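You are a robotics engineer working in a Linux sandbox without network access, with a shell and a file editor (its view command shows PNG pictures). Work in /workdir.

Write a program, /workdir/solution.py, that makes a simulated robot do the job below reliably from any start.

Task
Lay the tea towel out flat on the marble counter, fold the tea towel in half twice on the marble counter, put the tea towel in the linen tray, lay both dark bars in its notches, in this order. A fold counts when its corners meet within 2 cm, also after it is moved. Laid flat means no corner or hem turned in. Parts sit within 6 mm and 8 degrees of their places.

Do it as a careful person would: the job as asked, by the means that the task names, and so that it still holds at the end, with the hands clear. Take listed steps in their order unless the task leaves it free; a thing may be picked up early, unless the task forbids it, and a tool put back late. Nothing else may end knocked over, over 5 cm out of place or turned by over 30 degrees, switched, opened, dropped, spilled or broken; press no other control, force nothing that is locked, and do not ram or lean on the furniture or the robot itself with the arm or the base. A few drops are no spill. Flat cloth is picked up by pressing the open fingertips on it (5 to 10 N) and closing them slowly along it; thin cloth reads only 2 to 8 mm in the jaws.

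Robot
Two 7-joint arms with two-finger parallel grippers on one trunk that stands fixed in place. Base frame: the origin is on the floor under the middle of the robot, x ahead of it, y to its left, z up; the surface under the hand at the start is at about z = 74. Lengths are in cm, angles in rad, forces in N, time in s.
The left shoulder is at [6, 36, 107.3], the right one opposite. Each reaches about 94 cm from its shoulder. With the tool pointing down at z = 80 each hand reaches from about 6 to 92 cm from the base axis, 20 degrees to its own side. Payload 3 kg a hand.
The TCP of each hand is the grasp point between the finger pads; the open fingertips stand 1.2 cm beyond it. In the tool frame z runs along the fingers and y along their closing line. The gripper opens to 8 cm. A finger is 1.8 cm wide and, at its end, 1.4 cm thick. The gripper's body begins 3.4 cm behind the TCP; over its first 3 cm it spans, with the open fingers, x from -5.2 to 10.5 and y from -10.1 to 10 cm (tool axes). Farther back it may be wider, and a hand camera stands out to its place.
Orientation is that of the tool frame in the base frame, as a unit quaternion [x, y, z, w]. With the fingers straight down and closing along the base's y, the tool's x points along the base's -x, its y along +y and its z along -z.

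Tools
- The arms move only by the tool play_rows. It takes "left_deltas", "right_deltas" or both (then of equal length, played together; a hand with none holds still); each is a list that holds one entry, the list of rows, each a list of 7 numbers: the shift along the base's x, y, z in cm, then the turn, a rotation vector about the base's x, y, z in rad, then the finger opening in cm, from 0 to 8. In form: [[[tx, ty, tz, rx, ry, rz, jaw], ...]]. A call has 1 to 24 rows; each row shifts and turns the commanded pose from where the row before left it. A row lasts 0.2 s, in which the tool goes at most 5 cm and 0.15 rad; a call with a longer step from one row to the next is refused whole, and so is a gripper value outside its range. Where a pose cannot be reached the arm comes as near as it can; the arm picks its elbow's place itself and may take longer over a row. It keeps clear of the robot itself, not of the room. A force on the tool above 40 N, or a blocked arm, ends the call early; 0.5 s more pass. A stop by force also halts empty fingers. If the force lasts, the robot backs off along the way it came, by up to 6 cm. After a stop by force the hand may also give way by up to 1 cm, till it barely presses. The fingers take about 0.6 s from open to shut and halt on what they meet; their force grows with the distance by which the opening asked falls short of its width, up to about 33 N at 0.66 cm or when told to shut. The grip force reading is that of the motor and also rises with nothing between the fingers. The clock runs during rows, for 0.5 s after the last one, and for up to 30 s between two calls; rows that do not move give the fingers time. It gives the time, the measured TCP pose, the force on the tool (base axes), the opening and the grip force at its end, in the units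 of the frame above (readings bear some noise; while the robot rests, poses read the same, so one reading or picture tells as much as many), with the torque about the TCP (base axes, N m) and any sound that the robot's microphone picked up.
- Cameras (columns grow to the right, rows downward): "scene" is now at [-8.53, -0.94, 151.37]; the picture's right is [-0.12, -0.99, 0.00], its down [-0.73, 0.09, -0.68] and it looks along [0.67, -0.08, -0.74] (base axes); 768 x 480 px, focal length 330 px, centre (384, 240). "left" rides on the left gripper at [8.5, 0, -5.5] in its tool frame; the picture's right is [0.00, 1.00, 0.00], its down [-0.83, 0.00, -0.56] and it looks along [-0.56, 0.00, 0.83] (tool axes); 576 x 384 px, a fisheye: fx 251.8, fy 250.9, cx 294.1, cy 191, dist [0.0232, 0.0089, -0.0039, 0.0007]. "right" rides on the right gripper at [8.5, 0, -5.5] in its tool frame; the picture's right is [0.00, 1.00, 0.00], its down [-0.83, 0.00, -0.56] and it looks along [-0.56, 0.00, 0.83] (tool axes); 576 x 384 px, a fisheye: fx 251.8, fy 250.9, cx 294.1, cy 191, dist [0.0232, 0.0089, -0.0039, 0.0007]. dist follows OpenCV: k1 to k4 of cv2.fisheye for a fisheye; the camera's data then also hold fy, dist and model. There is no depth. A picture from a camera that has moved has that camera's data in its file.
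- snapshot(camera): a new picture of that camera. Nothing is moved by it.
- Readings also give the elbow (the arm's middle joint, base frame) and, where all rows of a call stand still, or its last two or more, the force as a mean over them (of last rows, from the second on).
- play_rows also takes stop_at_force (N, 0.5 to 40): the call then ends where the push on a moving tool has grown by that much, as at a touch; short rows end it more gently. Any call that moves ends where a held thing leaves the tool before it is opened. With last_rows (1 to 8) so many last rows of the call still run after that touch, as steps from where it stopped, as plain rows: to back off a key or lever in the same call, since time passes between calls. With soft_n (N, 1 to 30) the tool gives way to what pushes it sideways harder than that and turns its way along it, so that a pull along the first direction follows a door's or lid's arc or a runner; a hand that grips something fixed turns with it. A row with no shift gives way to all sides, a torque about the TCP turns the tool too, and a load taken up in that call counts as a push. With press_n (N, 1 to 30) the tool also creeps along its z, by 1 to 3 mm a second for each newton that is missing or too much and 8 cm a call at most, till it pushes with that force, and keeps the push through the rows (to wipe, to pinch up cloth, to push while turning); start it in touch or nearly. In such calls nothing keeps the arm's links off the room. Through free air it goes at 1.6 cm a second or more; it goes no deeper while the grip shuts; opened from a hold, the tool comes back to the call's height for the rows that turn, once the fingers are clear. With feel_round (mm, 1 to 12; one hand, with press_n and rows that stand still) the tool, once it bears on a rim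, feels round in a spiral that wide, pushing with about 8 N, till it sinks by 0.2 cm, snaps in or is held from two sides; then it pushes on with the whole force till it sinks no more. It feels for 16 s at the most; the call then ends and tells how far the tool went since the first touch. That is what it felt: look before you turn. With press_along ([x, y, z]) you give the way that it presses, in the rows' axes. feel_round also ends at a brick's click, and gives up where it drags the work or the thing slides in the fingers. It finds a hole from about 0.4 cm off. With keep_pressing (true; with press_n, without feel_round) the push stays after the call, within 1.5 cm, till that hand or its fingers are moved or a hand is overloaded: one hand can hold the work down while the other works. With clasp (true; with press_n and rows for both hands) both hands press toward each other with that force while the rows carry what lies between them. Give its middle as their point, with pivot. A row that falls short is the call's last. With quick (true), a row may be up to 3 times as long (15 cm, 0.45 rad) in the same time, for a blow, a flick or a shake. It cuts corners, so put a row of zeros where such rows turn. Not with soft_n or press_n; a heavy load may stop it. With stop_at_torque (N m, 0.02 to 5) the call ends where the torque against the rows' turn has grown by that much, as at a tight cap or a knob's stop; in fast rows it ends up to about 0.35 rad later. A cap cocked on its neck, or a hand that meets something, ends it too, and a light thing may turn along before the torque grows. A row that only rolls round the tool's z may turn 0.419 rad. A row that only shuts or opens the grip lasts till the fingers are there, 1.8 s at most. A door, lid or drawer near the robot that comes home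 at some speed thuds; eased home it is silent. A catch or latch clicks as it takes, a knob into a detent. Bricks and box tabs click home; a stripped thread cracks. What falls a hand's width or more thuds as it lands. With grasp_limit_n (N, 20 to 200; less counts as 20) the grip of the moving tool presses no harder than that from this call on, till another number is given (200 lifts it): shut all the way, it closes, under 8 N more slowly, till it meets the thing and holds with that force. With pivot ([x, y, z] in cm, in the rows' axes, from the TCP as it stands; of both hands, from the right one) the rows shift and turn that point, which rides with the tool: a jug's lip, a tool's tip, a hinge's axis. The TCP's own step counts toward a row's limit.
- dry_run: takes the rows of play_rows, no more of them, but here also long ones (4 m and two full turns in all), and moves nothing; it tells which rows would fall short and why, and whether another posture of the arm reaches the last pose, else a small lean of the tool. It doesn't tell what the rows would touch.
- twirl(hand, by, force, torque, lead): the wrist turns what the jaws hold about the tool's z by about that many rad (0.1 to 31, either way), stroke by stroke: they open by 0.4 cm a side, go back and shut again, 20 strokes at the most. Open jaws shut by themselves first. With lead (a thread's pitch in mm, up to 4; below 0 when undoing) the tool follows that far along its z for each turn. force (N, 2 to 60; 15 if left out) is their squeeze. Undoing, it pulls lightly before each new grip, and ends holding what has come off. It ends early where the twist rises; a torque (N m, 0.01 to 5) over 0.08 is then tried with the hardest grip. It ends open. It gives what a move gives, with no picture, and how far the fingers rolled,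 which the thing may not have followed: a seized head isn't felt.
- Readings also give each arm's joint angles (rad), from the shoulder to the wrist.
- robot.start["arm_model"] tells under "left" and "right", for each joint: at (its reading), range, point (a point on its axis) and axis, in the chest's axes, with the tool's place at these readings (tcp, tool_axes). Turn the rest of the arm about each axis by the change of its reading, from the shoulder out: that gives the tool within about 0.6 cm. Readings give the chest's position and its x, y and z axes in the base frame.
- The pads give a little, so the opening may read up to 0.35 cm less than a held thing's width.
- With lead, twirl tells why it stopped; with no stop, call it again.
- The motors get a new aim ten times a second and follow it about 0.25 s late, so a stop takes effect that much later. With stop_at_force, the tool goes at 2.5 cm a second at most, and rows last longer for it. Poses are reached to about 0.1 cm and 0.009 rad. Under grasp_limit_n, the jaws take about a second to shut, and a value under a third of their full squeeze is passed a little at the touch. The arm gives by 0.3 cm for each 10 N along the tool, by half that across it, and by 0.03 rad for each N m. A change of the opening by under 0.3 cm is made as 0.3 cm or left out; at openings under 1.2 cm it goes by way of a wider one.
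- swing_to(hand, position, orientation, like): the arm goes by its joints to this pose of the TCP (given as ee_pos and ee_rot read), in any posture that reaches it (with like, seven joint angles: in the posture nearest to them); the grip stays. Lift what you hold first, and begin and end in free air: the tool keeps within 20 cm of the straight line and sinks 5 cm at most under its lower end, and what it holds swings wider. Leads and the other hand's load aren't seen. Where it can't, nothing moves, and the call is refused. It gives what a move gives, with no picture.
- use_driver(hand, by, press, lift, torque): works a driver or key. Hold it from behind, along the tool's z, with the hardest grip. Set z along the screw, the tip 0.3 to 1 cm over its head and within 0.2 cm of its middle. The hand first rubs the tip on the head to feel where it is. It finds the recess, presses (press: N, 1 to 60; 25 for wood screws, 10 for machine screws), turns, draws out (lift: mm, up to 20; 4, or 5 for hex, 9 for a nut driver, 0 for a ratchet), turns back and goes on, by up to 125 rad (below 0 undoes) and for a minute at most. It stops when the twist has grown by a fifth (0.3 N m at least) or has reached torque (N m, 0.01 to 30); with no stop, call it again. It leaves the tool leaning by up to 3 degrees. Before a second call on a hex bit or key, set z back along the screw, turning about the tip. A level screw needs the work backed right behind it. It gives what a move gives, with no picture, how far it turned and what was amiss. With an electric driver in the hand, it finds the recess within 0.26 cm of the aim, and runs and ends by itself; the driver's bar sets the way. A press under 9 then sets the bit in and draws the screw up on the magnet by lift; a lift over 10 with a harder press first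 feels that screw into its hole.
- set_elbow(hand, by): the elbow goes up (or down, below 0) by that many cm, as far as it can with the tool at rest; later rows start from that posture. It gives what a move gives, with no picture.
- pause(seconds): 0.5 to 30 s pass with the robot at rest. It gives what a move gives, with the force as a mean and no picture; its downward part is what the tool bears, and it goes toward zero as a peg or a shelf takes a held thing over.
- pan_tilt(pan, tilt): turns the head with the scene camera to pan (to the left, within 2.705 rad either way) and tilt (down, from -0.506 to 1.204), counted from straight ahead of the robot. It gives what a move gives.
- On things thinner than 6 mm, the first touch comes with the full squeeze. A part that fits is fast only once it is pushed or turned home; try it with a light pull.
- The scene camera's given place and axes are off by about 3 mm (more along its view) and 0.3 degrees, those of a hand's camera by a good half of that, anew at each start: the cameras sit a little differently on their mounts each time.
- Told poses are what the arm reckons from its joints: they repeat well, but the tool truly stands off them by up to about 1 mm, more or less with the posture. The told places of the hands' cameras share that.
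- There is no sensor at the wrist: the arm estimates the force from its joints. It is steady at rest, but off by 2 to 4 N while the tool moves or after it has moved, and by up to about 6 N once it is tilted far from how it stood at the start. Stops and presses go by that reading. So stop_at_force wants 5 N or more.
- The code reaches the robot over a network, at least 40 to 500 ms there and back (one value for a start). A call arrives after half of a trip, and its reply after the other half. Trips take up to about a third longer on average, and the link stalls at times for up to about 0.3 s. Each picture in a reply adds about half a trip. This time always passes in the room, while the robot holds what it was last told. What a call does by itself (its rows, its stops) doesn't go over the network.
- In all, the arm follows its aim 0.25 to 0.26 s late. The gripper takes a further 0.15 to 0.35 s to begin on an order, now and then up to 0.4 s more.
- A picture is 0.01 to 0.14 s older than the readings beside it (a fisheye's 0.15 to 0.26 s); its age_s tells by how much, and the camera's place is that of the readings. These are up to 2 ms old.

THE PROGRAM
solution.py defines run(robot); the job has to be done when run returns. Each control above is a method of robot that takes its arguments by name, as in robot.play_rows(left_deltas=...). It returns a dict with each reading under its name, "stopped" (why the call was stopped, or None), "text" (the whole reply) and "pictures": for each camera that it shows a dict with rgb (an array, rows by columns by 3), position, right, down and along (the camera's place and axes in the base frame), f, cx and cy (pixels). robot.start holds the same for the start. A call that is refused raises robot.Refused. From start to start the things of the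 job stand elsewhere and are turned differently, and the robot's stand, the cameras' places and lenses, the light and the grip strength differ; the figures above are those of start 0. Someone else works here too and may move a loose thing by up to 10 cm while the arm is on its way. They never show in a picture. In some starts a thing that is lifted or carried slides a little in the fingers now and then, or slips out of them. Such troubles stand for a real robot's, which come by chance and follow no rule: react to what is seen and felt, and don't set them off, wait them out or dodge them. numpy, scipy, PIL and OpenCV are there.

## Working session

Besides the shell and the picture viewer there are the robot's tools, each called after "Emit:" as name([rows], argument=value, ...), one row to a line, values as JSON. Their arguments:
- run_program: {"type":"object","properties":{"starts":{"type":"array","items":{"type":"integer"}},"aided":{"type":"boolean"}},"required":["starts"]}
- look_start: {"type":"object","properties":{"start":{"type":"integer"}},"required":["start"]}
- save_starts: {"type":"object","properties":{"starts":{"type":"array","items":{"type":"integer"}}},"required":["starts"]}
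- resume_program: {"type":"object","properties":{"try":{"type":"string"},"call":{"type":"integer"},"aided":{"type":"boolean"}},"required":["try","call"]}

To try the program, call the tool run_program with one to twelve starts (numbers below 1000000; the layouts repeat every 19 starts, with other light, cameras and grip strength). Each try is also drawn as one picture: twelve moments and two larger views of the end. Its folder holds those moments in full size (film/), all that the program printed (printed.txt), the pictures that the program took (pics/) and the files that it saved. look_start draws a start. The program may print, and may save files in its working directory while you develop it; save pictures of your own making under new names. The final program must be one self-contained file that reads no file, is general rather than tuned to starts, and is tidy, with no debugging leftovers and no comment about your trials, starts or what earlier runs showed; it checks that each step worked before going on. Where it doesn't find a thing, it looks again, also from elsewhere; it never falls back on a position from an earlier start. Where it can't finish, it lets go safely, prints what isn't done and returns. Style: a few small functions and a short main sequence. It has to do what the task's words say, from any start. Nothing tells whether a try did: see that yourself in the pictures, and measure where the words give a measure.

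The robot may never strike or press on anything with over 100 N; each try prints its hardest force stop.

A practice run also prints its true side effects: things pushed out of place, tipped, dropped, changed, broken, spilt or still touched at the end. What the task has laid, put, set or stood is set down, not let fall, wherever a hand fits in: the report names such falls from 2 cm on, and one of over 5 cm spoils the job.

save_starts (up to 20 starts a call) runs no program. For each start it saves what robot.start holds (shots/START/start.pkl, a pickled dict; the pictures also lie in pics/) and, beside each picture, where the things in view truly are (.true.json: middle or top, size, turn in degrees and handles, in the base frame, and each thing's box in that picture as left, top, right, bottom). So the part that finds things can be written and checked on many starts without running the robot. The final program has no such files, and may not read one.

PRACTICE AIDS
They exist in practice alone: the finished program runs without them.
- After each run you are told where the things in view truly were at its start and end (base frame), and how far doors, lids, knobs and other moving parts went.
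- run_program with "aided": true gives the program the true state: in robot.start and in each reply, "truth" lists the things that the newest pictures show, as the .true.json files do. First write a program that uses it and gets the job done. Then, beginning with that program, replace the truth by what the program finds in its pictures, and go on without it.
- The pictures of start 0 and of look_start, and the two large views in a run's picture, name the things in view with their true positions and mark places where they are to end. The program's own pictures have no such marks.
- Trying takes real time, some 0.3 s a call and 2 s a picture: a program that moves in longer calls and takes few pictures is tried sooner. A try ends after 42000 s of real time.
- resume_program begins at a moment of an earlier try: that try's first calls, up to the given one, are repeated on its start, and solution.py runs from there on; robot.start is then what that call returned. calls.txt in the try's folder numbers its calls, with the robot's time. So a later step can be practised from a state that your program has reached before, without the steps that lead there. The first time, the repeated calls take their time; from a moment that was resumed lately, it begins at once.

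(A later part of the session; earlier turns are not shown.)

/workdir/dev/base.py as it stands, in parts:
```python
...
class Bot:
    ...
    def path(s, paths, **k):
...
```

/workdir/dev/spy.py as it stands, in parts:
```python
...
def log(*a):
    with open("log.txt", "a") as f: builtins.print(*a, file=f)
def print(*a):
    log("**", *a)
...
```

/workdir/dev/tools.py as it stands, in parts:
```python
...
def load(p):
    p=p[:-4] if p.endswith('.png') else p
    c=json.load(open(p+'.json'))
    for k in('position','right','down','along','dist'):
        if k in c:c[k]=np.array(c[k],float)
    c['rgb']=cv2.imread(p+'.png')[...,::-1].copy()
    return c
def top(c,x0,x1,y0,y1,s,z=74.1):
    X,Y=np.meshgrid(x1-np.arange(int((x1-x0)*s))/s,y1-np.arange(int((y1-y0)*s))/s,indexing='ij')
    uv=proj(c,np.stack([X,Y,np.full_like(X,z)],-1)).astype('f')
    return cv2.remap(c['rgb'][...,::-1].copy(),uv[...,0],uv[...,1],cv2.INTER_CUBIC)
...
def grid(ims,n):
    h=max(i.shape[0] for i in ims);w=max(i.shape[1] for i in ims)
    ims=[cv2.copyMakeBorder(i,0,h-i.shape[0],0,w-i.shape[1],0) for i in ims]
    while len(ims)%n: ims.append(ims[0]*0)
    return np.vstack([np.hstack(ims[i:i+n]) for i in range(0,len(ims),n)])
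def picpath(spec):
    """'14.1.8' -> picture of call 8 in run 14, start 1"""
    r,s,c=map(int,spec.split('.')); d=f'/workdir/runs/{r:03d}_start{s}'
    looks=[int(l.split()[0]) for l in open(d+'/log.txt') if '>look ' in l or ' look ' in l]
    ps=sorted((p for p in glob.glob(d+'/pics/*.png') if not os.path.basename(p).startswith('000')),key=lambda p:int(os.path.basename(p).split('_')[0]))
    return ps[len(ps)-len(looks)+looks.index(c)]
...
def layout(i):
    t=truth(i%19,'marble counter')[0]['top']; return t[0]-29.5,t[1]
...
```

Emit:
run_program(starts=[0,1,2,4,6,7,9,10,11,13,14,15], aided=true)

```text
start 0: the program ran to its end; ended at 422 s after 185 calls; force stops 0; side effects: none; picture: runs/042_start0/film.png
truly, at the start (base frame, cm): tea towel middle [66.6, 24.0, 76.1], its own corners [[51.0, 19.4, 74.1], [65.8, 16.9, 74.1], [74.7, 32.6, 74.1], [68.4, 25.5, 81.4]], 22% lying open; marble counter top [75.0, -9.0, 74.0], turned 90.0 degrees; linen tray top [73.5, -47.0, 74.8], turned -90.0 degrees; dark bar middle [51.5, -42.7, 74.8], turned -93.0 degrees; dark bar middle [56.5, -46.5, 74.8], turned -92.0 degrees; wing nut middle [55.0, 47.5, 75.2], turned -120.0 degrees; thick washer middle [66.5, 48.5, 74.4], turned -90.0 degrees; pusher block middle [74.0, 47.5, 75.8], turned -90.0 degrees; linen tray middle [73.5, -47.0, 76.3], turned -90.0 degrees; wing nut middle [59.5, 54.5, 75.2], turned -70.0 degrees
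truly, at the end (base frame, cm): tea towel middle [57.6, 25.5, 76.1], its own corners [[56.6, 33.6, 74.1], [62.2, 27.0, 74.1], [58.1, 27.6, 74.3], [58.9, 18.9, 75.8]], 17% lying open; marble counter top [75.0, -9.0, 74.0], turned 90.0 degrees; linen tray top [73.5, -47.0, 74.8], turned -90.0 degrees; dark bar middle [79.5, -46.8, 78.0], turned -90.0 degrees; dark bar middle [56.5, -46.5, 74.8], turned -92.0 degrees; linen tray middle [73.5, -47.0, 76.3], turned -90.0 degrees; grounds drawer middle [56.4, -72.8, 76.3], turned -90.0 degrees; copper hopper middle [70.5, -72.8, 76.3], turned -90.0 degrees; wing nut middle [55.0, 47.5, 75.2], turned -120.0 degrees; thick washer middle [66.5, 48.5, 74.4], turned -90.0 degrees; hopper lid middle [80.5, -68.3, 74.7], turned -90.0 degrees; wing nut middle [59.5, 54.5, 75.2], turned -70.0 degrees; pusher block middle [74.0, 47.5, 75.8], turned -90.0 degrees; thick washer middle [67.5, 55.0, 74.4], turned -90.0 degrees; ring burr middle [79.5, -78.3, 75.1], turned -20.0 degrees; follower disc middle [78.0, 55.0, 75.8], turned -90.0 degrees
truly, parts that move: blue mailer left inner wall turns from 90 (shut) to 0 (open) degrees: -0 at the start, -0 to -0 on the way, -0 at the end; blue mailer left front ear turns from 90 (shut) to 0 (open) degrees: -0 at the start, -0 to -0 on the way, -0 at the end; blue mailer front wall turns from 90 (shut) to 0 (open) degrees: 0 at the start, 0 to 0 on the way, 0 at the end

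start 1: the program ran to its end; ended at 653 s after 271 calls; force stops 0; side effects: none; picture: runs/042_start1/film.png
truly, at the start (base frame, cm): tea towel middle [62.6, 39.8, 76.1], its own corners [[47.0, 38.2, 74.1], [60.8, 33.1, 74.1], [70.7, 47.9, 74.1], [62.8, 39.2, 79.0]], 21% lying open; marble counter top [64.9, 1.0, 74.0], turned 90.0 degrees; linen tray top [63.5, -37.0, 74.8], turned -90.0 degrees; dark bar middle [41.1, -30.4, 74.8], turned -88.0 degrees; dark bar middle [45.8, -35.5, 74.8], turned -91.0 degrees; linen tray middle [63.5, -37.0, 76.3], turned -90.0 degrees; mailer leaflet middle [78.6, 12.8, 88.7], turned -93.0 degrees; pusher block middle [64.0, 57.5, 75.8], turned -90.0 degrees; thick washer middle [56.5, 58.5, 74.4], turned -90.0 degrees; hopper lid middle [70.5, -58.3, 74.7], turned -90.0 degrees; wing nut middle [45.0, 57.5, 75.2], turned -120.0 degrees
truly, at the end (base frame, cm): tea towel middle [56.6, 33.8, 75.3], its own corners [[58.3, 35.4, 74.1], [69.5, 46.5, 76.3], [59.5, 36.5, 74.1], [59.3, 16.3, 75.2]], 34% lying open; marble counter top [64.9, 1.0, 74.0], turned 90.0 degrees; linen tray top [63.7, -37.0, 74.8], turned -90.0 degrees; dark bar middle [69.7, -37.3, 78.0], turned -90.0 degrees; dark bar middle [57.8, -37.2, 78.0], turned -90.0 degrees; wing nut middle [45.0, 57.5, 75.2], turned -120.0 degrees; thick washer middle [56.5, 58.5, 74.4], turned -90.0 degrees; linen tray middle [63.7, -37.0, 76.3], turned -90.0 degrees; wing nut middle [49.5, 64.5, 75.2], turned -70.0 degrees; pusher block middle [64.0, 57.5, 75.8], turned -90.0 degrees; thick washer middle [57.5, 65.0, 74.4], turned -90.0 degrees; grounds drawer middle [46.4, -62.8, 76.3], turned -90.0 degrees; follower disc middle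 [68.0, 65.0, 75.8], turned -90.0 degrees; copper hopper middle [60.5, -62.8, 76.3], turned -90.0 degrees
truly, parts that move: blue mailer left inner wall turns from 90 (shut) to 0 (open) degrees: -0 at the start, -0 to -0 on the way, -0 at the end; blue mailer left outer wall turns from 90 (shut) to 0 (open) degrees: -0 at the start, -0 to -0 on the way, -0 at the end; blue mailer left front ear turns from 90 (shut) to 0 (open) degrees: -0 at the start, -0 to -0 on the way, -0 at the end; blue mailer front wall turns from 90 (shut) to 0 (open) degrees: 0 at the start, 0 to 0 on the way, 0 at the end

start 2: the program ran to its end; ended at 380 s after 171 calls; force stops 0; side effects: none; picture: runs/042_start2/film.png
truly, at the start (base frame, cm): tea towel middle [63.0, 27.7, 75.9], its own corners [[47.2, 24.6, 74.1], [60.1, 20.1, 74.1], [71.7, 35.6, 74.1], [67.3, 35.6, 74.7]], 21% lying open; marble counter top [69.9, -4.0, 74.0], turned 90.0 degrees; linen tray top [68.5, -42.0, 74.8], turned -90.0 degrees; dark bar middle [45.6, -32.2, 74.8], turned -95.0 degrees; dark bar middle [50.4, -37.3, 74.8], turned -91.0 degrees; linen tray middle [68.5, -42.0, 76.3], turned -90.0 degrees; wing nut middle [50.0, 52.5, 75.2], turned -120.0 degrees
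truly, at the end (base frame, cm): tea towel middle [68.0, -41.5, 75.5], its own corners [[78.3, -50.1, 76.3], [79.4, -50.3, 75.0], [79.5, -49.7, 74.9], [78.0, -49.0, 76.0]], 24% lying open; marble counter top [69.9, -4.0, 74.0], turned 90.0 degrees; linen tray top [67.4, -42.0, 74.8], turned -90.0 degrees; dark bar middle [73.5, -42.1, 78.0], turned -90.0 degrees; dark bar middle [61.5, -42.1, 78.0], turned -90.0 degrees; wing nut middle [50.0, 52.5, 75.2], turned -120.0 degrees; linen tray middle [67.4, -42.0, 76.3], turned -90.0 degrees; thick washer middle [61.5, 53.5, 74.4], turned -90.0 degrees; wing nut middle [54.5, 59.5, 75.2], turned -70.0 degrees; pusher block middle [69.0, 52.5, 75.8], turned -90.0 degrees; thick washer middle [62.5, 60.0, 74.4], turned -90.0 degrees; grounds drawer middle [51.4, -67.8, 76.3], turned -90.0 degrees; follower disc middle [73.0, 60.0, 75.8], turned -90.0 degrees; copper hopper middle [65.5, -67.8, 76.3], turned -90.0 degrees
truly, parts that move: blue mailer left front ear turns from 90 (shut) to 0 (open) degrees: -0 at the start, -0 to -0 on the way, -0 at the end; blue mailer front wall turns from 90 (shut) to 0 (open) degrees: 0 at the start, 0 to 0 on the way, 0 at the end; blue mailer right front ear turns from 90 (shut) to 0 (open) degrees: -0 at the start, -0 to -0 on the way, -0 at the end; blue mailer right outer wall turns from 90 (shut) to 0 (open) degrees: -0 at the start, -0 to -0 on the way, -0 at the end; blue mailer right inner wall turns from 90 (shut) to 0 (open) degrees: -0 at the start, -0 to -0 on the way, -0 at the end

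start 4: the program ran to its end; ended at 439 s after 182 calls; force stops 0; side effects: none; picture: runs/042_start4/film.png
truly, at the start (base frame, cm): tea towel middle [65.4, 37.1, 75.9], its own corners [[49.2, 35.3, 74.1], [64.2, 30.4, 74.1], [74.0, 45.8, 74.1], [70.2, 41.0, 75.1]], 23% lying open; marble counter top [70.0, -4.0, 74.0], turned 90.0 degrees; linen tray top [68.5, -42.0, 74.8], turned -90.0 degrees; dark bar middle [46.2, -42.7, 74.8], turned -90.0 degrees; dark bar middle [51.3, -41.4, 74.8], turned -88.0 degrees; mailer leaflet middle [87.5, -2.2, 88.7], turned -99.0 degrees; linen tray middle [68.5, -42.0, 76.3], turned -90.0 degrees
truly, at the end (base frame, cm): tea towel middle [70.8, -43.7, 75.4], its own corners [[81.5, -51.2, 77.5], [81.9, -52.0, 77.2], [81.9, -51.9, 75.5], [80.5, -49.8, 76.8]], 25% lying open; marble counter top [70.0, -4.0, 74.0], turned 90.0 degrees; linen tray top [68.5, -42.0, 74.8], turned -90.0 degrees; dark bar middle [74.6, -42.2, 78.0], turned -90.0 degrees; dark bar middle [51.3, -41.4, 74.8], turned -88.0 degrees; linen tray middle [68.5, -42.0, 76.3], turned -90.0 degrees; grounds drawer middle [51.4, -67.8, 76.3], turned -90.0 degrees; copper hopper middle [65.5, -67.8, 76.3], turned -90.0 degrees; wing nut middle [50.0, 52.5, 75.2], turned -120.0 degrees; thick washer middle [61.5, 53.5, 74.4], turned -90.0 degrees; hopper lid middle [75.5, -63.3, 74.7], turned -90.0 degrees; wing nut middle [54.5, 59.5, 75.2], turned -70.0 degrees; pusher block middle [69.0, 52.5, 75.8], turned -90.0 degrees; thick washer middle [62.5, 60.0, 74.4], turned -90.0 degrees; ring burr middle [74.5, -73.3, 75.1], turned -20.0 degrees; follower disc middle [73.0, 60.0, 75.8], turned -90.0 degrees
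truly, parts that move: blue mailer left front ear turns from 90 (shut) to 0 (open) degrees: -0 at the start, -0 to -0 on the way, -0 at the end; blue mailer front wall turns from 90 (shut) to 0 (open) degrees: 0 at the start, 0 to 0 on the way, 0 at the end; blue mailer right front ear turns from 90 (shut) to 0 (open) degrees: -0 at the start, -0 to -0 on the way, -0 at the end

start 6: the program ran to its end; ended at 578 s after 251 calls; force stops 0; side effects: none; picture: runs/042_start6/film.png
truly, at the start (base frame, cm): tea towel middle [59.9, 17.5, 75.9], its own corners [[44.7, 15.0, 74.1], [59.5, 10.9, 74.2], [68.0, 27.4, 74.1], [58.7, 15.3, 80.3]], 20% lying open; marble counter top [70.0, -14.0, 74.0], turned 90.0 degrees; linen tray top [68.5, -52.0, 74.8], turned -90.0 degrees; dark bar middle [44.4, -49.2, 74.8], turned -87.0 degrees; dark bar middle [49.7, -51.8, 74.8], turned -95.0 degrees; linen tray middle [68.5, -52.0, 76.3], turned -90.0 degrees; mailer leaflet middle [86.4, -7.9, 88.7], turned -98.0 degrees
truly, at the end (base frame, cm): tea towel middle [54.3, 25.7, 76.8], its own corners [[48.5, 32.1, 74.4], [57.7, 26.2, 75.5], [57.4, 24.6, 74.1], [56.1, 16.5, 74.1]], 15% lying open; marble counter top [70.0, -14.0, 74.0], turned 90.0 degrees; linen tray top [68.5, -52.0, 74.8], turned -90.0 degrees; dark bar middle [74.5, -52.0, 78.0], turned -90.0 degrees; dark bar middle [62.5, -51.7, 78.0], turned -90.0 degrees; wing nut middle [50.0, 42.5, 75.2], turned -120.0 degrees; thick washer middle [61.5, 43.5, 74.4], turned -90.0 degrees; wing nut middle [54.5, 49.5, 75.2], turned -70.0 degrees; pusher block middle [69.0, 42.5, 75.8], turned -90.0 degrees; linen tray middle [68.5, -52.0, 76.3], turned -90.0 degrees; thick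 washer middle [62.5, 50.0, 74.4], turned -90.0 degrees; follower disc middle [73.0, 50.0, 75.8], turned -90.0 degrees; grounds drawer middle [51.4, -77.8, 76.3], turned -90.0 degrees; press bar middle [48.5, 65.0, 74.9], turned -88.0 degrees; copper hopper middle [65.5, -77.8, 76.3], turned -90.0 degrees
truly, parts that move: blue mailer left front ear turns from 90 (shut) to 0 (open) degrees: -0 at the start, -0 to -0 on the way, -0 at the end

start 7: the program ran to its end; ended at 148 s after 71 calls; force stops 0; side effects: none; picture: runs/042_start7/film.png
truly, at the start (base frame, cm): tea towel middle [57.1, 19.9, 76.0], its own corners [[41.4, 24.2, 74.1], [53.5, 14.0, 74.1], [69.8, 21.6, 74.1], [62.9, 31.0, 74.1]], 24% lying open; marble counter top [60.0, -14.0, 74.0], turned 90.0 degrees; linen tray top [58.5, -52.0, 74.8], turned -90.0 degrees; dark bar middle [34.4, -50.7, 74.8], turned -100.0 degrees; dark bar middle [40.2, -51.5, 74.8], turned -90.0 degrees; linen tray middle [58.5, -52.0, 76.3], turned -90.0 degrees
truly, at the end (base frame, cm): tea towel middle [47.9, 6.2, 74.1], its own corners [[32.6, 30.8, 74.1], [28.6, -14.1, 72.9], [62.8, -18.2, 74.1], [67.0, 26.7, 74.1]], 98% lying open; marble counter top [60.0, -14.0, 74.0], turned 90.0 degrees; linen tray top [58.5, -52.0, 74.8], turned -90.0 degrees; dark bar middle [34.4, -50.7, 74.8], turned -100.0 degrees; dark bar middle [40.2, -51.5, 74.8], turned -90.0 degrees; wing nut middle [40.0, 42.5, 75.2], turned -120.0 degrees; thick washer middle [51.5, 43.5, 74.4], turned -90.0 degrees; wing nut middle [44.5, 49.5, 75.2], turned -70.0 degrees; pusher block middle [59.0, 42.5, 75.8], turned -90.0 degrees; thick washer middle [52.5, 50.0, 74.4], turned -90.0 degrees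; follower disc middle [63.0, 50.0, 75.8], turned -90.0 degrees; linen tray middle [58.5, -52.0, 76.3], turned -90.0 degrees; press bar middle [38.5, 65.0, 74.9], turned -88.0 degrees; press base middle [55.0, 66.0, 81.6], turned -90.0 degrees
truly, parts that move: blue mailer left front ear turns from 90 (shut) to 0 (open) degrees: -0 at the start, -0 to -0 on the way, -0 at the end; blue mailer front wall turns from 90 (shut) to 0 (open) degrees: 0 at the start, 0 to 0 on the way, 0 at the end

start 9: the program ran to its end; ended at 263 s after 124 calls; force stops 2, the hardest at 62 N; side effects: none; picture: runs/042_start9/film.png
truly, at the start (base frame, cm): tea towel middle [51.8, 35.2, 76.2], its own corners [[35.4, 32.4, 74.1], [49.0, 28.6, 74.1], [62.5, 42.7, 74.1], [57.3, 38.6, 77.5]], 21% lying open; marble counter top [64.9, 1.0, 74.0], turned 90.0 degrees; linen tray top [63.5, -37.0, 74.8], turned -90.0 degrees; dark bar middle [39.1, -29.6, 74.8], turned -92.0 degrees; dark bar middle [45.3, -44.2, 74.8], turned -96.0 degrees; linen tray middle [63.5, -37.0, 76.3], turned -90.0 degrees; mailer leaflet middle [77.1, 3.1, 88.7], turned -77.0 degrees; hopper lid middle [70.5, -58.3, 74.7], turned -90.0 degrees; copper hopper middle [60.5, -62.8, 76.3], turned -90.0 degrees; grounds drawer middle [46.4, -62.8, 76.3], turned -90.0 degrees
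truly, at the end (base frame, cm): tea towel middle [47.3, 20.3, 74.2], its own corners [[35.4, 42.2, 74.8], [34.3, -2.2, 72.0], [66.7, 0.1, 75.6], [59.2, 42.7, 74.1]], 80% lying open; marble counter top [64.9, 1.0, 74.0], turned 90.0 degrees; linen tray top [63.5, -37.0, 74.8], turned -90.0 degrees; dark bar middle [39.1, -29.6, 74.8], turned -92.0 degrees; dark bar middle [45.3, -44.2, 74.8], turned -96.0 degrees; wing nut middle [45.0, 57.5, 75.2], turned -120.0 degrees; wing nut middle [49.5, 64.5, 75.2], turned -70.0 degrees; thick washer middle [56.5, 58.5, 74.4], turned -90.0 degrees; linen tray middle [63.5, -37.0, 76.3], turned -90.0 degrees; thick washer middle [57.5, 65.0, 74.4], turned -90.0 degrees; pusher block middle [64.0, 57.5, 75.8], turned -90.0 degrees; press bar middle [43.5, 80.0, 74.9], turned -88.0 degrees; follower disc middle [68.0, 65.0, 75.8], turned -90.0 degrees
truly, parts that move: blue mailer front wall turns from 90 (shut) to 0 (open) degrees: 0 at the start, 0 to 0 on the way, 0 at the end; blue mailer right front ear turns from 90 (shut) to 0 (open) degrees: -0 at the start, -0 to -0 on the way, -0 at the end; blue mailer right outer wall turns from 90 (shut) to 0 (open) degrees: -0 at the start, -0 to -0 on the way, -0 at the end; blue mailer right inner wall turns from 90 (shut) to 0 (open) degrees: -0 at the start, -0 to -0 on the way, -0 at the end

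start 10: the program ran to its end; ended at 767 s after 320 calls; force stops 1, the hardest at 40 N; side effects: none; picture: runs/042_start10/film.png
truly, at the start (base frame, cm): tea towel middle [63.5, 40.9, 75.9], its own corners [[47.8, 39.8, 74.1], [59.5, 34.5, 74.1], [73.6, 47.8, 74.1], [64.0, 48.0, 74.3]], 23% lying open; marble counter top [74.9, 1.0, 74.0], turned 90.0 degrees; linen tray top [73.5, -37.0, 74.8], turned -90.0 degrees; dark bar middle [47.9, -31.1, 74.8], turned -93.0 degrees; dark bar middle [55.3, -25.4, 74.8], turned 82.0 degrees; linen tray middle [73.5, -37.0, 76.3], turned -90.0 degrees; mailer leaflet middle [92.6, 14.0, 88.7], turned -85.0 degrees
truly, at the end (base frame, cm): tea towel middle [67.8, 26.1, 75.0], its own corners [[65.0, 9.5, 74.4], [67.9, 47.3, 74.1], [54.9, 40.7, 74.1], [78.1, 7.9, 74.1]], 45% lying open; marble counter top [74.9, 1.0, 74.0], turned 90.0 degrees; linen tray top [73.6, -37.0, 74.8], turned -90.0 degrees; dark bar middle [79.7, -37.2, 78.0], turned -90.0 degrees; dark bar middle [67.6, -36.7, 78.0], turned 90.0 degrees; linen tray middle [73.6, -37.0, 76.3], turned -90.0 degrees; hopper lid middle [80.5, -58.3, 74.7], turned -90.0 degrees; copper hopper middle [70.5, -62.8, 76.3], turned -90.0 degrees; grounds drawer middle [56.4, -62.8, 76.3], turned -90.0 degrees; wing nut middle [55.0, 57.5, 75.2], turned -120.0 degrees; thick washer middle [66.5, 58.5, 74.4], turned -90.0 degrees; ring burr middle [79.5, -68.3, 75.1], turned -20.0 degrees; wing nut middle [59.5, 64.5, 75.2], turned -70.0 degrees
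truly, parts that move: blue mailer front wall turns from 90 (shut) to 0 (open) degrees: 0 at the start, 0 to 0 on the way, 0 at the end; blue mailer right front ear turns from 90 (shut) to 0 (open) degrees: -0 at the start, -0 to -0 on the way, -0 at the end; blue mailer right outer wall turns from 90 (shut) to 0 (open) degrees: -0 at the start, -0 to -0 on the way, -0 at the end; blue mailer right inner wall turns from 90 (shut) to 0 (open) degrees: -0 at the start, -0 to -0 on the way, -0 at the end

start 11: the program ran to its end; ended at 378 s after 161 calls; force stops 0; side effects: none; picture: runs/042_start11/film.png
truly, at the start (base frame, cm): tea towel middle [64.5, 23.8, 76.0], its own corners [[48.5, 22.6, 74.1], [63.2, 17.3, 74.1], [74.0, 31.5, 74.1], [65.2, 24.5, 80.3]], 22% lying open; marble counter top [69.9, -14.0, 74.0], turned 90.0 degrees; linen tray top [68.5, -52.0, 74.8], turned -90.0 degrees; dark bar middle [44.4, -38.0, 74.8], turned 82.0 degrees; dark bar middle [49.6, -50.7, 74.8], turned -90.0 degrees; linen tray middle [68.5, -52.0, 76.3], turned -90.0 degrees; grounds drawer middle [51.4, -77.8, 76.3], turned -90.0 degrees
truly, at the end (base frame, cm): tea towel middle [70.3, -53.8, 75.5], its own corners [[81.1, -61.3, 76.0], [81.6, -61.9, 75.8], [81.3, -61.7, 74.9], [78.9, -59.0, 76.2]], 24% lying open; marble counter top [69.9, -14.0, 74.0], turned 90.0 degrees; linen tray top [68.4, -52.0, 74.8], turned -90.0 degrees; dark bar middle [74.3, -51.9, 78.0], turned 90.0 degrees; dark bar middle [62.3, -51.7, 78.0], turned -90.0 degrees; wing nut middle [50.0, 42.5, 75.2], turned -120.0 degrees; thick washer middle [61.5, 43.5, 74.4], turned -90.0 degrees; wing nut middle [54.5, 49.5, 75.2], turned -70.0 degrees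; pusher block middle [69.0, 42.5, 75.8], turned -90.0 degrees; linen tray middle [68.4, -52.0, 76.3], turned -90.0 degrees; thick washer middle [62.5, 50.0, 74.4], turned -90.0 degrees; follower disc middle [73.0, 50.0, 75.8], turned -90.0 degrees; grounds drawer middle [51.4, -77.8, 76.3], turned -90.0 degrees; press bar middle [48.5, 65.0, 74.9], turned -88.0 degrees; copper hopper middle [65.5, -77.8, 76.3], turned -90.0 degrees
truly, parts that move: blue mailer left front ear turns from 90 (shut) to 0 (open) degrees: -0 at the start, -0 to -0 on the way, -0 at the end; blue mailer front wall turns from 90 (shut) to 0 (open) degrees: 0 at the start, 0 to 0 on the way, 0 at the end; blue mailer right front ear turns from 90 (shut) to 0 (open) degrees: -0 at the start, -0 to -0 on the way, -0 at the end; blue mailer right outer wall turns from 90 (shut) to 0 (open) degrees: -0 at the start, -0 to -0 on the way, -0 at the end; blue mailer right inner wall turns from 90 (shut) to 0 (open) degrees: -0 at the start, -0 to -0 on the way, -0 at the end

start 13: the program ran to its end; ended at 774 s after 281 calls; force stops 0; side effects: none; picture: runs/042_start13/film.png
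truly, at the start (base frame, cm): tea towel middle [67.9, 36.0, 76.0], its own corners [[52.7, 33.6, 74.1], [67.1, 29.3, 74.1], [78.0, 43.3, 74.1], [72.1, 41.9, 76.0]], 21% lying open; marble counter top [79.9, 1.0, 74.0], turned 90.0 degrees; linen tray top [78.5, -37.0, 74.8], turned -90.0 degrees; dark bar middle [55.4, -30.2, 74.8], turned -90.0 degrees; dark bar middle [60.0, -37.9, 74.8], turned -91.0 degrees; linen tray middle [78.5, -37.0, 76.3], turned -90.0 degrees; wing nut middle [60.0, 57.5, 75.2], turned -120.0 degrees
truly, at the end (base frame, cm): tea towel middle [64.0, 36.3, 76.6], its own corners [[67.9, 32.5, 74.1], [64.3, 43.8, 74.1], [68.8, 42.0, 75.0], [60.1, 35.6, 74.4]], 15% lying open; marble counter top [79.9, 1.0, 74.0], turned 90.0 degrees; linen tray top [78.5, -37.0, 74.8], turned -90.0 degrees; dark bar middle [57.5, -30.6, 74.8], turned -93.0 degrees; dark bar middle [60.1, -37.9, 74.8], turned -91.0 degrees; linen tray middle [78.5, -37.0, 76.3], turned -90.0 degrees; wing nut middle [60.0, 57.5, 75.2], turned -120.0 degrees; grounds drawer middle [61.4, -62.8, 76.3], turned -90.0 degrees; thick washer middle [71.5, 58.5, 74.4], turned -90.0 degrees; wing nut middle [64.5, 64.5, 75.2], turned -70.0 degrees; pusher block middle [79.0, 57.5, 75.8], turned -90.0 degrees; copper hopper middle [75.5, -62.8, 76.3], turned -90.0 degrees; thick washer middle [72.5, 65.0, 74.4], turned -90.0 degrees; hopper lid middle [85.5, -58.3, 74.7], turned -90.0 degrees; follower disc middle [83.0, 65.0, 75.8], turned -90.0 degrees
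truly, parts that move: blue mailer left front ear turns from 90 (shut) to 0 (open) degrees: -0 at the start, -0 to -0 on the way, -0 at the end; blue mailer front wall turns from 90 (shut) to 0 (open) degrees: 0 at the start, 0 to 0 on the way, 0 at the end

start 14: the program ran to its end; ended at 675 s after 266 calls; force stops 1, the hardest at 57 N; side effects: none; picture: runs/042_start14/film.png
truly, at the start (base frame, cm): tea towel middle [61.7, 40.0, 75.9], its own corners [[45.5, 37.3, 74.1], [60.0, 33.6, 74.1], [71.1, 49.2, 74.1], [65.2, 47.1, 75.0]], 23% lying open; marble counter top [74.9, 6.0, 74.0], turned 90.0 degrees; linen tray top [73.5, -32.0, 74.8], turned -90.0 degrees; dark bar middle [50.5, -26.4, 74.8], turned -93.0 degrees; dark bar middle [54.5, -30.7, 74.8], turned -90.0 degrees; linen tray middle [73.5, -32.0, 76.3], turned -90.0 degrees; mailer leaflet middle [89.5, 16.8, 88.7], turned -84.0 degrees
truly, at the end (base frame, cm): tea towel middle [60.2, 45.9, 76.1], its own corners [[59.1, 45.0, 74.1], [58.8, 47.7, 74.1], [57.0, 43.5, 74.4], [52.3, 41.6, 74.3]], 20% lying open; marble counter top [74.9, 6.0, 74.0], turned 90.0 degrees; linen tray top [73.5, -32.0, 74.8], turned -90.0 degrees; dark bar middle [79.5, -31.9, 78.0], turned -90.0 degrees; dark bar middle [54.7, -30.5, 74.8], turned -91.0 degrees; linen tray middle [73.5, -32.0, 76.3], turned -90.0 degrees; grounds drawer middle [56.4, -57.8, 76.3], turned -90.0 degrees; wing nut middle [55.0, 62.5, 75.2], turned -120.0 degrees; copper hopper middle [70.5, -57.8, 76.3], turned -90.0 degrees; thick washer middle [66.5, 63.5, 74.4], turned -90.0 degrees; wing nut middle [59.5, 69.5, 75.2], turned -70.0 degrees; pusher block middle [74.0, 62.5, 75.8], turned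 -90.0 degrees; thick washer middle [67.5, 70.0, 74.4], turned -90.0 degrees; ring burr middle [79.5, -63.3, 75.1], turned -20.0 degrees; follower disc middle [78.0, 70.0, 75.8], turned -90.0 degrees
truly, parts that move: blue mailer left inner wall turns from 90 (shut) to 0 (open) degrees: -0 at the start, -0 to -0 on the way, -0 at the end; blue mailer left wall top turns from 90 (shut) to 0 (open) degrees: -0 at the start, -0 to -0 on the way, -0 at the end; blue mailer left outer wall turns from 90 (shut) to 0 (open) degrees: -0 at the start, -0 to -0 on the way, -0 at the end; blue mailer left front ear turns from 90 (shut) to 0 (open) degrees: -0 at the start, -0 to -0 on the way, -0 at the end; blue mailer front wall turns from 90 (shut) to 0 (open) degrees: 0 at the start, 0 to 0 on the way, 0 at the end

start 15: the program ran to its end; ended at 508 s after 201 calls; force stops 1, the hardest at 40 N; side effects: none; picture: runs/042_start15/film.png
truly, at the start (base frame, cm): tea towel middle [73.4, 42.6, 76.2], its own corners [[57.6, 40.1, 74.1], [70.2, 35.9, 74.1], [83.6, 50.1, 74.1], [77.6, 47.2, 78.1]], 21% lying open; marble counter top [79.9, 6.0, 74.0], turned 90.0 degrees; linen tray top [78.5, -32.0, 74.8], turned -90.0 degrees; dark bar middle [55.4, -19.7, 74.8], turned -96.0 degrees; dark bar middle [61.2, -32.0, 74.8], turned -91.0 degrees; linen tray middle [78.5, -32.0, 76.3], turned -90.0 degrees; grounds drawer middle [61.4, -57.8, 76.3], turned -90.0 degrees; wing nut middle [60.0, 62.5, 75.2], turned -120.0 degrees
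truly, at the end (base frame, cm): tea towel middle [63.7, 40.3, 76.6], its own corners [[62.6, 36.6, 77.8], [65.6, 29.7, 74.1], [64.5, 30.4, 74.7], [64.9, 44.4, 75.0]], 14% lying open; marble counter top [79.9, 6.0, 74.0], turned 90.0 degrees; linen tray top [78.8, -32.0, 74.8], turned -90.0 degrees; dark bar middle [84.9, -31.8, 78.0], turned -90.0 degrees; dark bar middle [72.9, -31.9, 78.0], turned -90.0 degrees; wing nut middle [60.0, 62.5, 75.2], turned -120.0 degrees; linen tray middle [78.8, -32.0, 76.3], turned -90.0 degrees; thick washer middle [71.5, 63.5, 74.4], turned -90.0 degrees; wing nut middle [64.5, 69.5, 75.2], turned -70.0 degrees; pusher block middle [79.0, 62.5, 75.8], turned -90.0 degrees; grounds drawer middle [61.4, -57.8, 76.3], turned -90.0 degrees; follower disc middle [83.0, 70.0, 75.8], turned -90.0 degrees; copper hopper middle [75.5, -57.8, 76.3], turned -90.0 degrees
truly, parts that move: blue mailer left inner wall turns from 90 (shut) to 0 (open) degrees: -0 at the start, -0 to -0 on the way, -0 at the end; blue mailer left outer wall turns from 90 (shut) to 0 (open) degrees: -0 at the start, -0 to -0 on the way, -0 at the end; blue mailer left front ear turns from 90 (shut) to 0 (open) degrees: -0 at the start, -0 to -0 on the way, -0 at the end; blue mailer front wall turns from 90 (shut) to 0 (open) degrees: 0 at the start, 0 to 0 on the way, 0 at the end; blue mailer right front ear turns from 90 (shut) to 0 (open) degrees: -0 at the start, -0 to -0 on the way, -0 at the end
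```

```bash
cd /workdir; cat > dev/story.py <<'EOF'
import sys,re,glob,numpy as np
# one line a try: the sequence of steps with outcomes
def errs(T,k):
    d=lambda a,b: np.linalg.norm(T[a]-T[b])
    if k==1: return f'{d(0,3):.1f},{d(1,2):.1f}'
    return f'{max(d(a,b) for a in range(4) for b in range(a)):.1f}'
sel=sys.argv[3:] 
for d in sorted(glob.glob(f'runs/{int(sys.argv[1]):03d}_start*'),key=lambda s:int(s.split('start')[1])):
    if sel and d.split('start')[1] not in sel: continue
    L=open(d+'/log.txt').read().split('\n'); T=None; out=[]; last=''; pend=None
    for i,l in enumerate(L):
        if l.startswith('      T'): T=np.array(eval(l.split()[1])); op=l.split()[2]
        elif l.startswith('**'):
            m=re.sub(r'np\.float64|array','',l[3:]); out.append('{'+(m[-70:] if 'Error' in m or 'Trouble' in m else re.sub('^[^:]*: (the )?','',m)[:int(sys.argv[2]) if len(sys.argv)>2 else 30])+'}')
        elif l.startswith('   lies_flat'): out.append(f"flat?{l.split()[1][0]}({l.split()[-1]},{op})")
        elif l.startswith('   in_order'):
            k=1 if 'see_strip' in last else 2
            out.append(f"{'strip' if k==1 else 'tray' if 'stowed' in last else 'pack'}{n}={errs(T,k)}")
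        elif l[:1].isdigit():
            n,t,who=l.split()[:3]
            if re.search(r'pinch>grip$',who):
                s=''
                for h,p,o in re.findall(r' ([LR])(\[[^]]*\]) F\S+ o([\d.]+)',l):
                    p=np.array(eval(p)); k=np.linalg.norm(T-p,axis=1).argmin(); s+=f'{h}c{k}({np.linalg.norm((T[k]-p)[:2]):.0f},{o})' if 'fold' not in who else f'{h}{o}'
                out.append(f"{n}{'tail' if 'tail' in who else ''}:{s}")
            for w,c in (('trail','~'),('lay_diagonal','△'),('lay_flat','LAY'),('shake_out','SHAKE'),('square_up','SQ'),('fold_once','F1'),('fold_end','F2'),('take_corners','CLAMP'),('take_bar','BAR')):
                if w in who and w not in last: out.append(c)
            if 'STOP' in l and 'feel' not in who: out.append(f"!{n}:{l.split('STOP')[1].split(':')[-1][:22]}")
            last=who
    print(d[9:].replace('start','s'),t,' '.join(out))
EOF
python dev/story.py 42
```

```text
s0 [422] 14:Lc0(2,0.23) ~ 23tail:Rc2(2,0.48) △ 37:Rc1(2,0.25) LAY 55:Lc0(1,0.38) ~ 66tail:Rc2(2,0.68) △ !67: the held thing left t {stopped in row 3 (right hand):} SHAKE 78:Lc1(2,0.49) ~ 94:Lc2(1,0.18) ~ {right hand did not get where i} !102: the arm was blocked ( SHAKE 112:Lc0(2,0.97) ~ 129:Lc0(4,0.88) ~ !130: the held thing left t {stopped in row 4 (left hand): } {towel is no longer where it wa} {towel is not laid flat} {towel is not folded and in the} BAR BAR {something is in the fingers' w} BAR {something is in the fingers' w} BAR {something is in the fingers' w} BAR {something is in the fingers' w} {bars are not both in their not}
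s1 [0] 14:Lc0(1,0.21) ~ 25tail:Rc2(2,0.23) △ ~ 44tail:Rc2(2,0.23) △ {second corner does not show} 63:Lc1(2,0.25) ~ 74tail:Rc3(1,0.25) △ ~ 91tail:Rc3(1,0.28) △ {second corner does not show} {towel is no longer where it wa} 118:Lc1(3,0.0)Rc0(2,0.46) 122:Lc1(2,0.3) LAY 140:Lc0(1,0.18) ~ 152tail:Rc2(2,0.23) △ ~ 169tail:Rc2(1,0.41) △ {second corner does not show} SHAKE 187:Lc3(3,0.25) ~ 203:Lc1(7,0.23) ~ 214tail:Rc3(1,0.18) △ ~ 233tail:Rc3(2,0.18) △ {second corner does not show} {towel is not laid flat} {towel is not folded and in the} BAR BAR
s2 [0] 14:Lc0(2,0.25) ~ 23tail:Rc2(3,0.5) △ 37:Rc1(1,0.25) LAY flat?T(-2.21,0.98) SQ flat?T(-1.79,0.98) SQ flat?T(-1.83,0.98) SQ flat?T(-1.54,0.99) F1 80:L0.23R0.4 strip88=1.4,1.1 F2 92:L0.65 pack98=2.6 pack104=2.9 CLAMP tray122=2.2 BAR BAR BAR BAR
s4 [439] 14:Lc0(2,0.35) ~ 25tail:Rc2(2,0.0) 29tail:Rc2(3,0.17) △ 43:Rc1(1,0.26) LAY flat?T(-2.18,0.98) SQ flat?T(-1.65,0.98) SQ flat?T(-1.66,0.99) SQ flat?T(-1.08,0.99) F1 86:L0.38R0.52 strip94=1.4,0.7 F2 98:L0.64 pack104=1.9 pack110=2.6 pack116=2.2 CLAMP tray134=2.8 BAR !143: the held thing left t {stopped in row 4 (right hand):} BAR !153: the held thing left t {stopped in row 4 (right hand):} BAR BAR {something is in the fingers' w} BAR {something is in the fingers' w} {bars are not both in their not}
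s6 [0] 14:Lc0(6,0.46) ~ 24tail:Rc2(2,0.54) △ 38:Rc1(1,0.3) LAY {hands hold no long hem} SHAKE 52:Lc3(5,0.84) ~ 68:Lc1(2,0.73) ~ !69: the held thing left t {stopped in row 3 (left hand): } SHAKE 79:Lc2(7,0.86) ~ 96:Lc0(2,0.84) ~ 106tail:Rc2(2,0.24) △ ~ 126tail:Rc2(3,0.27) △ {second corner does not show} 145:Lc1(1,0.24) ~ 157tail:Rc3(0,0.49) △ 171:Rc0(2,0.22) LAY SHAKE 188:Lc2(8,0.43) ~ {towel is not laid flat} {towel is not folded and in the} BAR BAR {bar does not find the notches} BAR
s7 [148] 14:Lc0(2,0.24) ~ 23tail:Rc2(2,0.65) △ ~ 40tail:Rc2(2,0.24) △ 54:Rc1(1,0.22) LAY {left hand did not get where it} {left hand did not get where it} {towel is not folded and in the} {ent") <run_path>.Trouble: the left hand did not get where it was sent }
s9 [263] 14:Lc0(2,0.66) !14: the force on the tool ~ 23tail:Rc2(4,0.33) △ ~ 42tail:Rc2(2,0.24) △ 56:Rc1(2,0.27) LAY 74:Lc0(3,0.0) 78:Lc0(3,0.0) !81: the force on the tool 82:Lc0(4,0.99) ~ 93tail:Rc2(2,0.24) △ 107:Rc1(2,0.27) LAY {left hand did not get where it} {left hand did not get where it} {towel is not folded and in the} {ent") <run_path>.Trouble: the left hand did not get where it was sent }
s10 [767] 14:Lc0(2,0.5) ~ 23tail:Rc2(2,0.31) △ 37:Rc1(2,0.24) LAY 55:Lc0(2,0.55) ~ 66tail:Rc2(2,0.24) △ ~ 85tail:Rc2(2,0.24) △ {second corner does not show} flat?F(40.36,0.5) 105:Lc3(2,0.36)Rc2(2,0.22) LAY 123:Lc3(1,0.26) ~ 134tail:Rc1(1,0.24) △ 148:Rc2(1,0.19) LAY 166:Lc2(2,0.38) ~ 178tail:Rc0(2,0.19) △ ~ 197tail:Rc0(2,0.29) △ {second corner does not show} SHAKE 215:Lc3(17,0.36) ~ 231:Lc2(4,0.41) ~ 240tail:Rc0(4,0.43) △ ~ 257tail:Rc3(5,0.24) △ {second corner does not show} {towel is not laid flat} {towel is not folded and in the} BAR BAR !289: the held thing left t {stopped in row 6 (right hand):} BAR {something is in the fingers' w} BAR BAR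 {bars are not both in their not}
s11 [0] 14:Lc0(2,0.14) ~ 23tail:Rc2(3,0.44) △ 37:Rc1(1,0.43) LAY flat?T(-1.55,0.98) SQ flat?T(-1.27,0.98) SQ flat?T(-1.25,0.99) SQ flat?T(-1.21,0.99) F1 80:L0.21R0.21 strip88=3.0,1.5 F2 92:L0.44 pack98=3.3 pack104=2.9 pack110=2.9 pack116=2.9 CLAMP tray134=4.0 {fold is not even} {towel is not folded and in the} BAR BAR
s13 [774] 14:Lc0(2,0.55) ~ 23tail:Rc2(2,0.55) △ 37:Rc1(1,0.22) LAY 55:Lc0(2,0.26) ~ 64tail:Rc2(2,0.33) △ ~ 83tail:Rc2(2,0.89) △ {second corner does not show} 103:Lc3(2,0.22)Rc2(1,0.22) LAY 121:Lc3(2,0.44) ~ 130tail:Rc2(7,0.3) △ ~ 150tail:Rc1(1,0.44) △ {second corner does not show} 169:Lc3(3,0.22) ~ 179tail:Rc1(1,0.3) △ ~ 196tail:Rc1(1,0.33) △ {second corner does not show} SHAKE 214:Lc2(10,0.48) ~ SHAKE !228: the held thing left t 229:Lc3(4,0.48) ~ {towel is not laid flat} {towel is not folded and in the} BAR !247: the held thing left t {stopped in row 5 (right hand):} BAR {something is in the fingers' w} BAR {something is in the fingers' w} BAR {something is in the fingers' w} BAR {something is in the fingers' w} {bars are not both in their not}
s14 [675] 14:Lc0(2,0.22) ~ 23tail:Rc2(2,0.33) △ 37:Rc1(1,0.63) LAY 55:Lc0(2,0.22) ~ 66tail:Rc2(1,0.3) △ 80:Rc1(2,0.26) LAY SHAKE 97:Lc1(23,0.22) ~ {towel is no longer where it wa} {towel is no longer where it wa} SHAKE !125: the held thing left t 126:Lc2(3,0.63) ~ 142:Lc2(10,0.55) ~ {right hand did not get where i} !152: the force on the tool {towel is not laid flat} {towel is not folded and in the} BAR {something is in the fingers' w} BAR BAR {bar does not find the notches} BAR {bar does not find the notches} BAR {bar does not find the notches} {bars are not both in their not}
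s15 [0] 14:Lc0(1,0.0) 18:Lc0(1,0.41) ~ 29tail:Rc2(2,0.26) △ ~ 48tail:Rc2(2,0.24) △ {second corner does not show} 67:Lc3(1,0.42) ~ 78tail:Rc1(7,0.32) △ 92:Rc2(2,0.32) LAY SHAKE 109:Lc0(13,1.12) ~ {towel is no longer where it wa} 132:Lc2(4,0.0) 136:Lc2(4,0.27) ~ {right hand did not get where i} !145: the force on the tool SHAKE 158:Lc0(1,0.59) ~ {towel is no longer where it wa} {towel is not laid flat} {towel is not folded and in the} BAR BAR
```

```bash
cd /workdir; for s in 0 10 13 14; do echo == $s; awk '/^37 /,/^53 /' runs/042_start$s/log.txt | grep -v '^      [YB]' | sed 's/spread>spread_by_corner>//' | cut -c1-190 | awk '/^ *T/{t=$0;next} /^(41|44|46|5[0-2]) /||/corners/{print t; print}' ; done; cat dev/pics.py
```

```text
== 0
      T [[59.2,30.1,113.7],[59.2,-14.1,113.7],[59.8,-15.2,81.1],[59.7,29.2,81.3]] 0.12 115.0
41 [90] lay_flat>move L[84.3,28.6,110.5] F[-1,0,-1] o0.23 R[84.2,-12.6,110.5] F[-1,0,2] o0.25
      T [[49.2,30.0,74.9],[49.1,-14.2,75.0],[81.7,-15.6,75.0],[81.4,29.4,74.1]] 0.96 76.4
44 [98] lay_flat>slip_off>grip L[49.3,28.6,76.3] F[-1,2,0] o1.44 R[49.3,-12.7,76.3] F[1,2,4] o1.46
      T [[47.9,30.2,74.1],[46.9,-14.3,74.2],[81.6,-15.4,75.0],[81.2,29.5,74.1]] 0.97 75.6
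46 [102] lay_flat>slip_off>rise>move L[44.8,28.5,88.0] F[0,1,0] o1.44 R[44.8,-12.6,87.8] F[0,-1,0] o1.46
      T [[47.9,30.2,74.1],[46.9,-14.3,74.2],[81.6,-15.4,75.0],[81.2,29.5,74.1]] 0.97 75.6
   corners [([82.2, -16.3], 92, (1, 0), 0.054), ([81.3, 29.4], -85, (0, 0), 0.057), ([47.0, -15.1], 92, (1, 1), 0.071), ([48.0, 30.6], -98, (0, 0), 0.086)]
      T [[47.9,30.2,74.1],[46.9,-14.3,74.2],[81.6,-15.4,75.0],[81.2,29.5,74.1]] 0.97 75.6
50 [114] move L[47.8,28.9,87.1] F[0,0,0] o5.95
      T [[47.9,30.2,74.1],[46.9,-14.3,74.2],[81.6,-15.4,75.0],[81.2,29.5,74.1]] 0.97 75.6
51 [0] look left
      T [[47.9,30.2,74.1],[46.9,-14.3,74.2],[81.6,-15.4,75.0],[81.2,29.5,74.1]] 0.97 75.6
52 [116] pinch>touch_down>move L[48.1,28.9,80.5] F[0,1,0] o4.76
== 10
      T [[59.4,38.8,114.6],[58.5,-4.0,112.7],[57.2,-6.2,83.4],[60.0,36.4,81.8]] 0.09 115.3
41 [89] lay_flat>move L[84.4,37.9,110.6] F[-1,-4,0] o0.24 R[84.5,-3.4,110.6] F[0,3,1] o0.24
      T [[49.5,38.8,75.7],[48.4,-4.1,74.1],[79.9,-7.2,74.3],[81.0,37.2,74.1]] 0.91 76.5
44 [96] lay_flat>slip_off>grip L[49.5,37.8,76.2] F[0,-2,0] o1.44 R[49.6,-3.4,76.2] F[1,0,0] o1.44
      T [[47.2,39.0,74.1],[45.4,-4.1,74.3],[79.5,-6.6,74.4],[80.1,38.0,74.1]] 0.96 75.5
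46 [100] lay_flat>slip_off>rise>move L[45.1,37.8,88.0] F[-1,-2,0] o1.44 R[45.1,-3.3,88.0] F[2,1,-1] o1.44
      T [[47.0,39.1,74.1],[45.4,-4.1,74.3],[79.5,-6.6,74.4],[80.1,38.0,74.1]] 0.96 75.5
   corners [([80.4, 38.4], -88, (0, 0), 0.046), ([46.3, 39.9], -88, (0, 0), 0.069), ([80.0, -7.1], 85, (1, 0), 0.074)]
      T [[47.0,39.1,74.1],[45.4,-4.1,74.3],[79.5,-6.6,74.4],[80.1,38.0,74.1]] 0.96 75.5
50 [113] move L[46.2,38.2,87.0] F[-2,0,0] o6.0
      T [[47.0,39.1,74.1],[45.4,-4.1,74.3],[79.5,-6.6,74.4],[80.1,38.0,74.1]] 0.96 75.5
51 [0] look left
      T [[47.0,39.1,74.1],[45.4,-4.1,74.3],[79.5,-6.6,74.4],[80.1,38.0,74.1]] 0.96 75.5
52 [115] pinch>touch_down>move L[47.0,37.6,80.5] F[0,-1,0] o4.8
== 13
      T [[64.3,38.6,114.3],[64.5,-4.1,115.1],[64.2,-5.2,81.1],[67.4,38.0,81.9]] 0.08 115.2
41 [104] lay_flat>move L[89.6,37.6,110.4] F[1,1,0] o0.22 R[89.5,-3.7,110.4] F[-2,0,0] o0.18
      T [[54.3,38.6,75.5],[54.5,-4.2,76.2],[85.4,-4.4,74.1],[84.2,39.4,74.5]] 0.91 76.5
44 [112] lay_flat>slip_off>grip L[54.4,37.6,76.2] F[2,0,0] o1.41 R[54.5,-3.6,76.2] F[-1,-2,0] o1.41
      T [[52.4,38.5,74.1],[52.8,-5.1,74.6],[85.5,-4.3,74.1],[84.6,39.4,74.5]] 0.95 75.8
46 [116] lay_flat>slip_off>rise>move L[50.0,37.6,88.0] F[0,1,0] o1.41 R[50.0,-3.7,88.0] F[-2,-1,0] o1.41
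      T [[52.2,38.6,74.1],[52.8,-5.1,74.6],[85.5,-4.3,74.1],[84.6,39.4,74.5]] 0.95 75.8
   corners [([53.2, -5.8], 93, (1, 1), 0.054), ([84.6, 39.5], -84, (0, 0), 0.061), ([51.6, 39.0], -87, (0, 0), 0.071), ([86.8, -4.0], -175, (1, 0), 0.118)]
      T [[52.2,38.6,74.1],[52.8,-5.1,74.6],[85.5,-4.3,74.1],[84.6,39.4,74.5]] 0.95 75.8
50 [129] move L[51.5,37.2,87.0] F[1,1,0] o5.99
      T [[52.2,38.6,74.1],[52.8,-5.1,74.6],[85.5,-4.3,74.1],[84.6,39.4,74.5]] 0.95 75.8
51 [0] look left
      T [[52.2,38.6,74.1],[52.8,-5.1,74.6],[85.5,-4.3,74.1],[84.6,39.4,74.5]] 0.95 75.8
52 [132] pinch>touch_down>move L[52.2,37.0,80.5] F[1,1,1] o4.77
== 14
      T [[59.2,43.0,113.8],[59.2,-0.9,114.0],[57.1,-2.9,82.0],[59.3,41.4,81.3]] 0.12 115.5
41 [102] lay_flat>move L[82.8,41.6,110.5] F[-1,0,1] o0.22 R[82.7,0.5,110.5] F[-2,1,-1] o0.22
      T [[47.8,43.0,75.0],[47.8,-0.9,75.3],[79.0,-3.4,75.0],[79.9,41.3,74.3]] 0.95 76.7
44 [110] lay_flat>slip_off>grip L[47.8,41.6,76.2] F[0,2,0] o1.44 R[47.8,0.4,76.3] F[0,-1,-2] o1.44
      T [[45.3,43.1,74.1],[44.6,-1.0,74.0],[79.0,-3.4,75.0],[79.9,41.3,74.3]] 0.98 75.1
46 [114] lay_flat>slip_off>rise>move L[43.4,41.5,88.0] F[1,2,0] o1.44 R[43.3,0.4,88.0] F[0,0,-2] o1.44
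      T [[45.3,43.1,74.1],[44.6,-1.0,74.0],[79.0,-3.4,75.0],[79.9,41.3,74.3]] 0.98 75.1
   corners [([80.1, 41.4], -91, (0, 0), 0.043), ([45.6, 43.9], -9, (1, 0), 0.054), ([79.3, -4.0], 89, (1, 0), 0.058)]
      T [[45.3,43.1,74.1],[44.6,-1.0,74.0],[79.0,-3.4,75.0],[79.9,41.3,74.3]] 0.98 75.1
50 [127] move L[47.3,43.7,87.0] F[0,0,0] o5.96
      T [[45.3,43.1,74.1],[44.6,-1.0,74.0],[79.0,-3.4,75.0],[79.9,41.3,74.3]] 0.98 75.1
51 [0] look left
      T [[45.3,43.1,74.1],[44.6,-1.0,74.0],[79.0,-3.4,75.0],[79.9,41.3,74.3]] 0.98 75.1
52 [129] pinch>touch_down>move L[47.4,42.8,80.5] F[0,2,2] o4.77
import sys;sys.path.insert(0,'/workdir/dev')
from tools import *
# pics.py run columns [slice]
ps=sorted(p for p in glob.glob(f'/workdir/runs/{sys.argv[1]}/pics/*.png') if not os.path.basename(p).startswith('000'))
ps=eval('ps[%s]'%(sys.argv[3] if len(sys.argv)>3 else '1:'))
ims=[cv2.resize(cv2.imread(p)[20:350,40:540],None,fx=.7,fy=.7,interpolation=cv2.INTER_AREA) for p in ps]
for im,p in zip(ims,ps): cv2.putText(im,os.path.basename(p)[:-4],(4,12),0,.4,(0,255,0),1)
cv2.imwrite('/workdir/v/a.png',grid(ims,int(sys.argv[2])))
```

```bash
cd /workdir; cat > dev/tv.py <<'EOF'
import sys;sys.path.insert(0,'/workdir/dev')
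from tools import *
# tv.py cols scale spec...  : plan views of the towel's place
ims=[]
for spec in sys.argv[3:]:
    s=int(spec.split('.')[1]); F,cy=layout(s); c=load(picpath(spec)); lane=np.clip(cy+16.5,8,21)
    im=top(c,F-5,F+43,lane-30,lane+30,float(sys.argv[2])); im=np.clip(im.astype('f')*200/np.percentile(im,80),0,255).astype('u1')
    cv2.putText(im,spec,(4,14),0,.5,(0,200,0),2); ims.append(im)
cv2.imwrite('/workdir/v/a.png',grid(ims,int(sys.argv[1])))
EOF
for s in 0 2 4 10 11 13 14 9; do grep -n "overview>view>see_cloth>look" runs/042_start$s/log.txt | sed -n 2,3p | awk -v s=$s '{printf "%s ", s":"$1}'; done; python dev/tv.py 3 9 42.0.49 42.10.49 42.13.49 42.14.49 42.2.49 42.11.49
```

```text
0:81:49 0:125:73 2:84:49 2:96:57 4:98:55 4:110:63 10:87:49 10:176:98 11:86:49 11:98:57 13:85:49 13:170:96 14:84:49 14:161:92 9:117:68 
```

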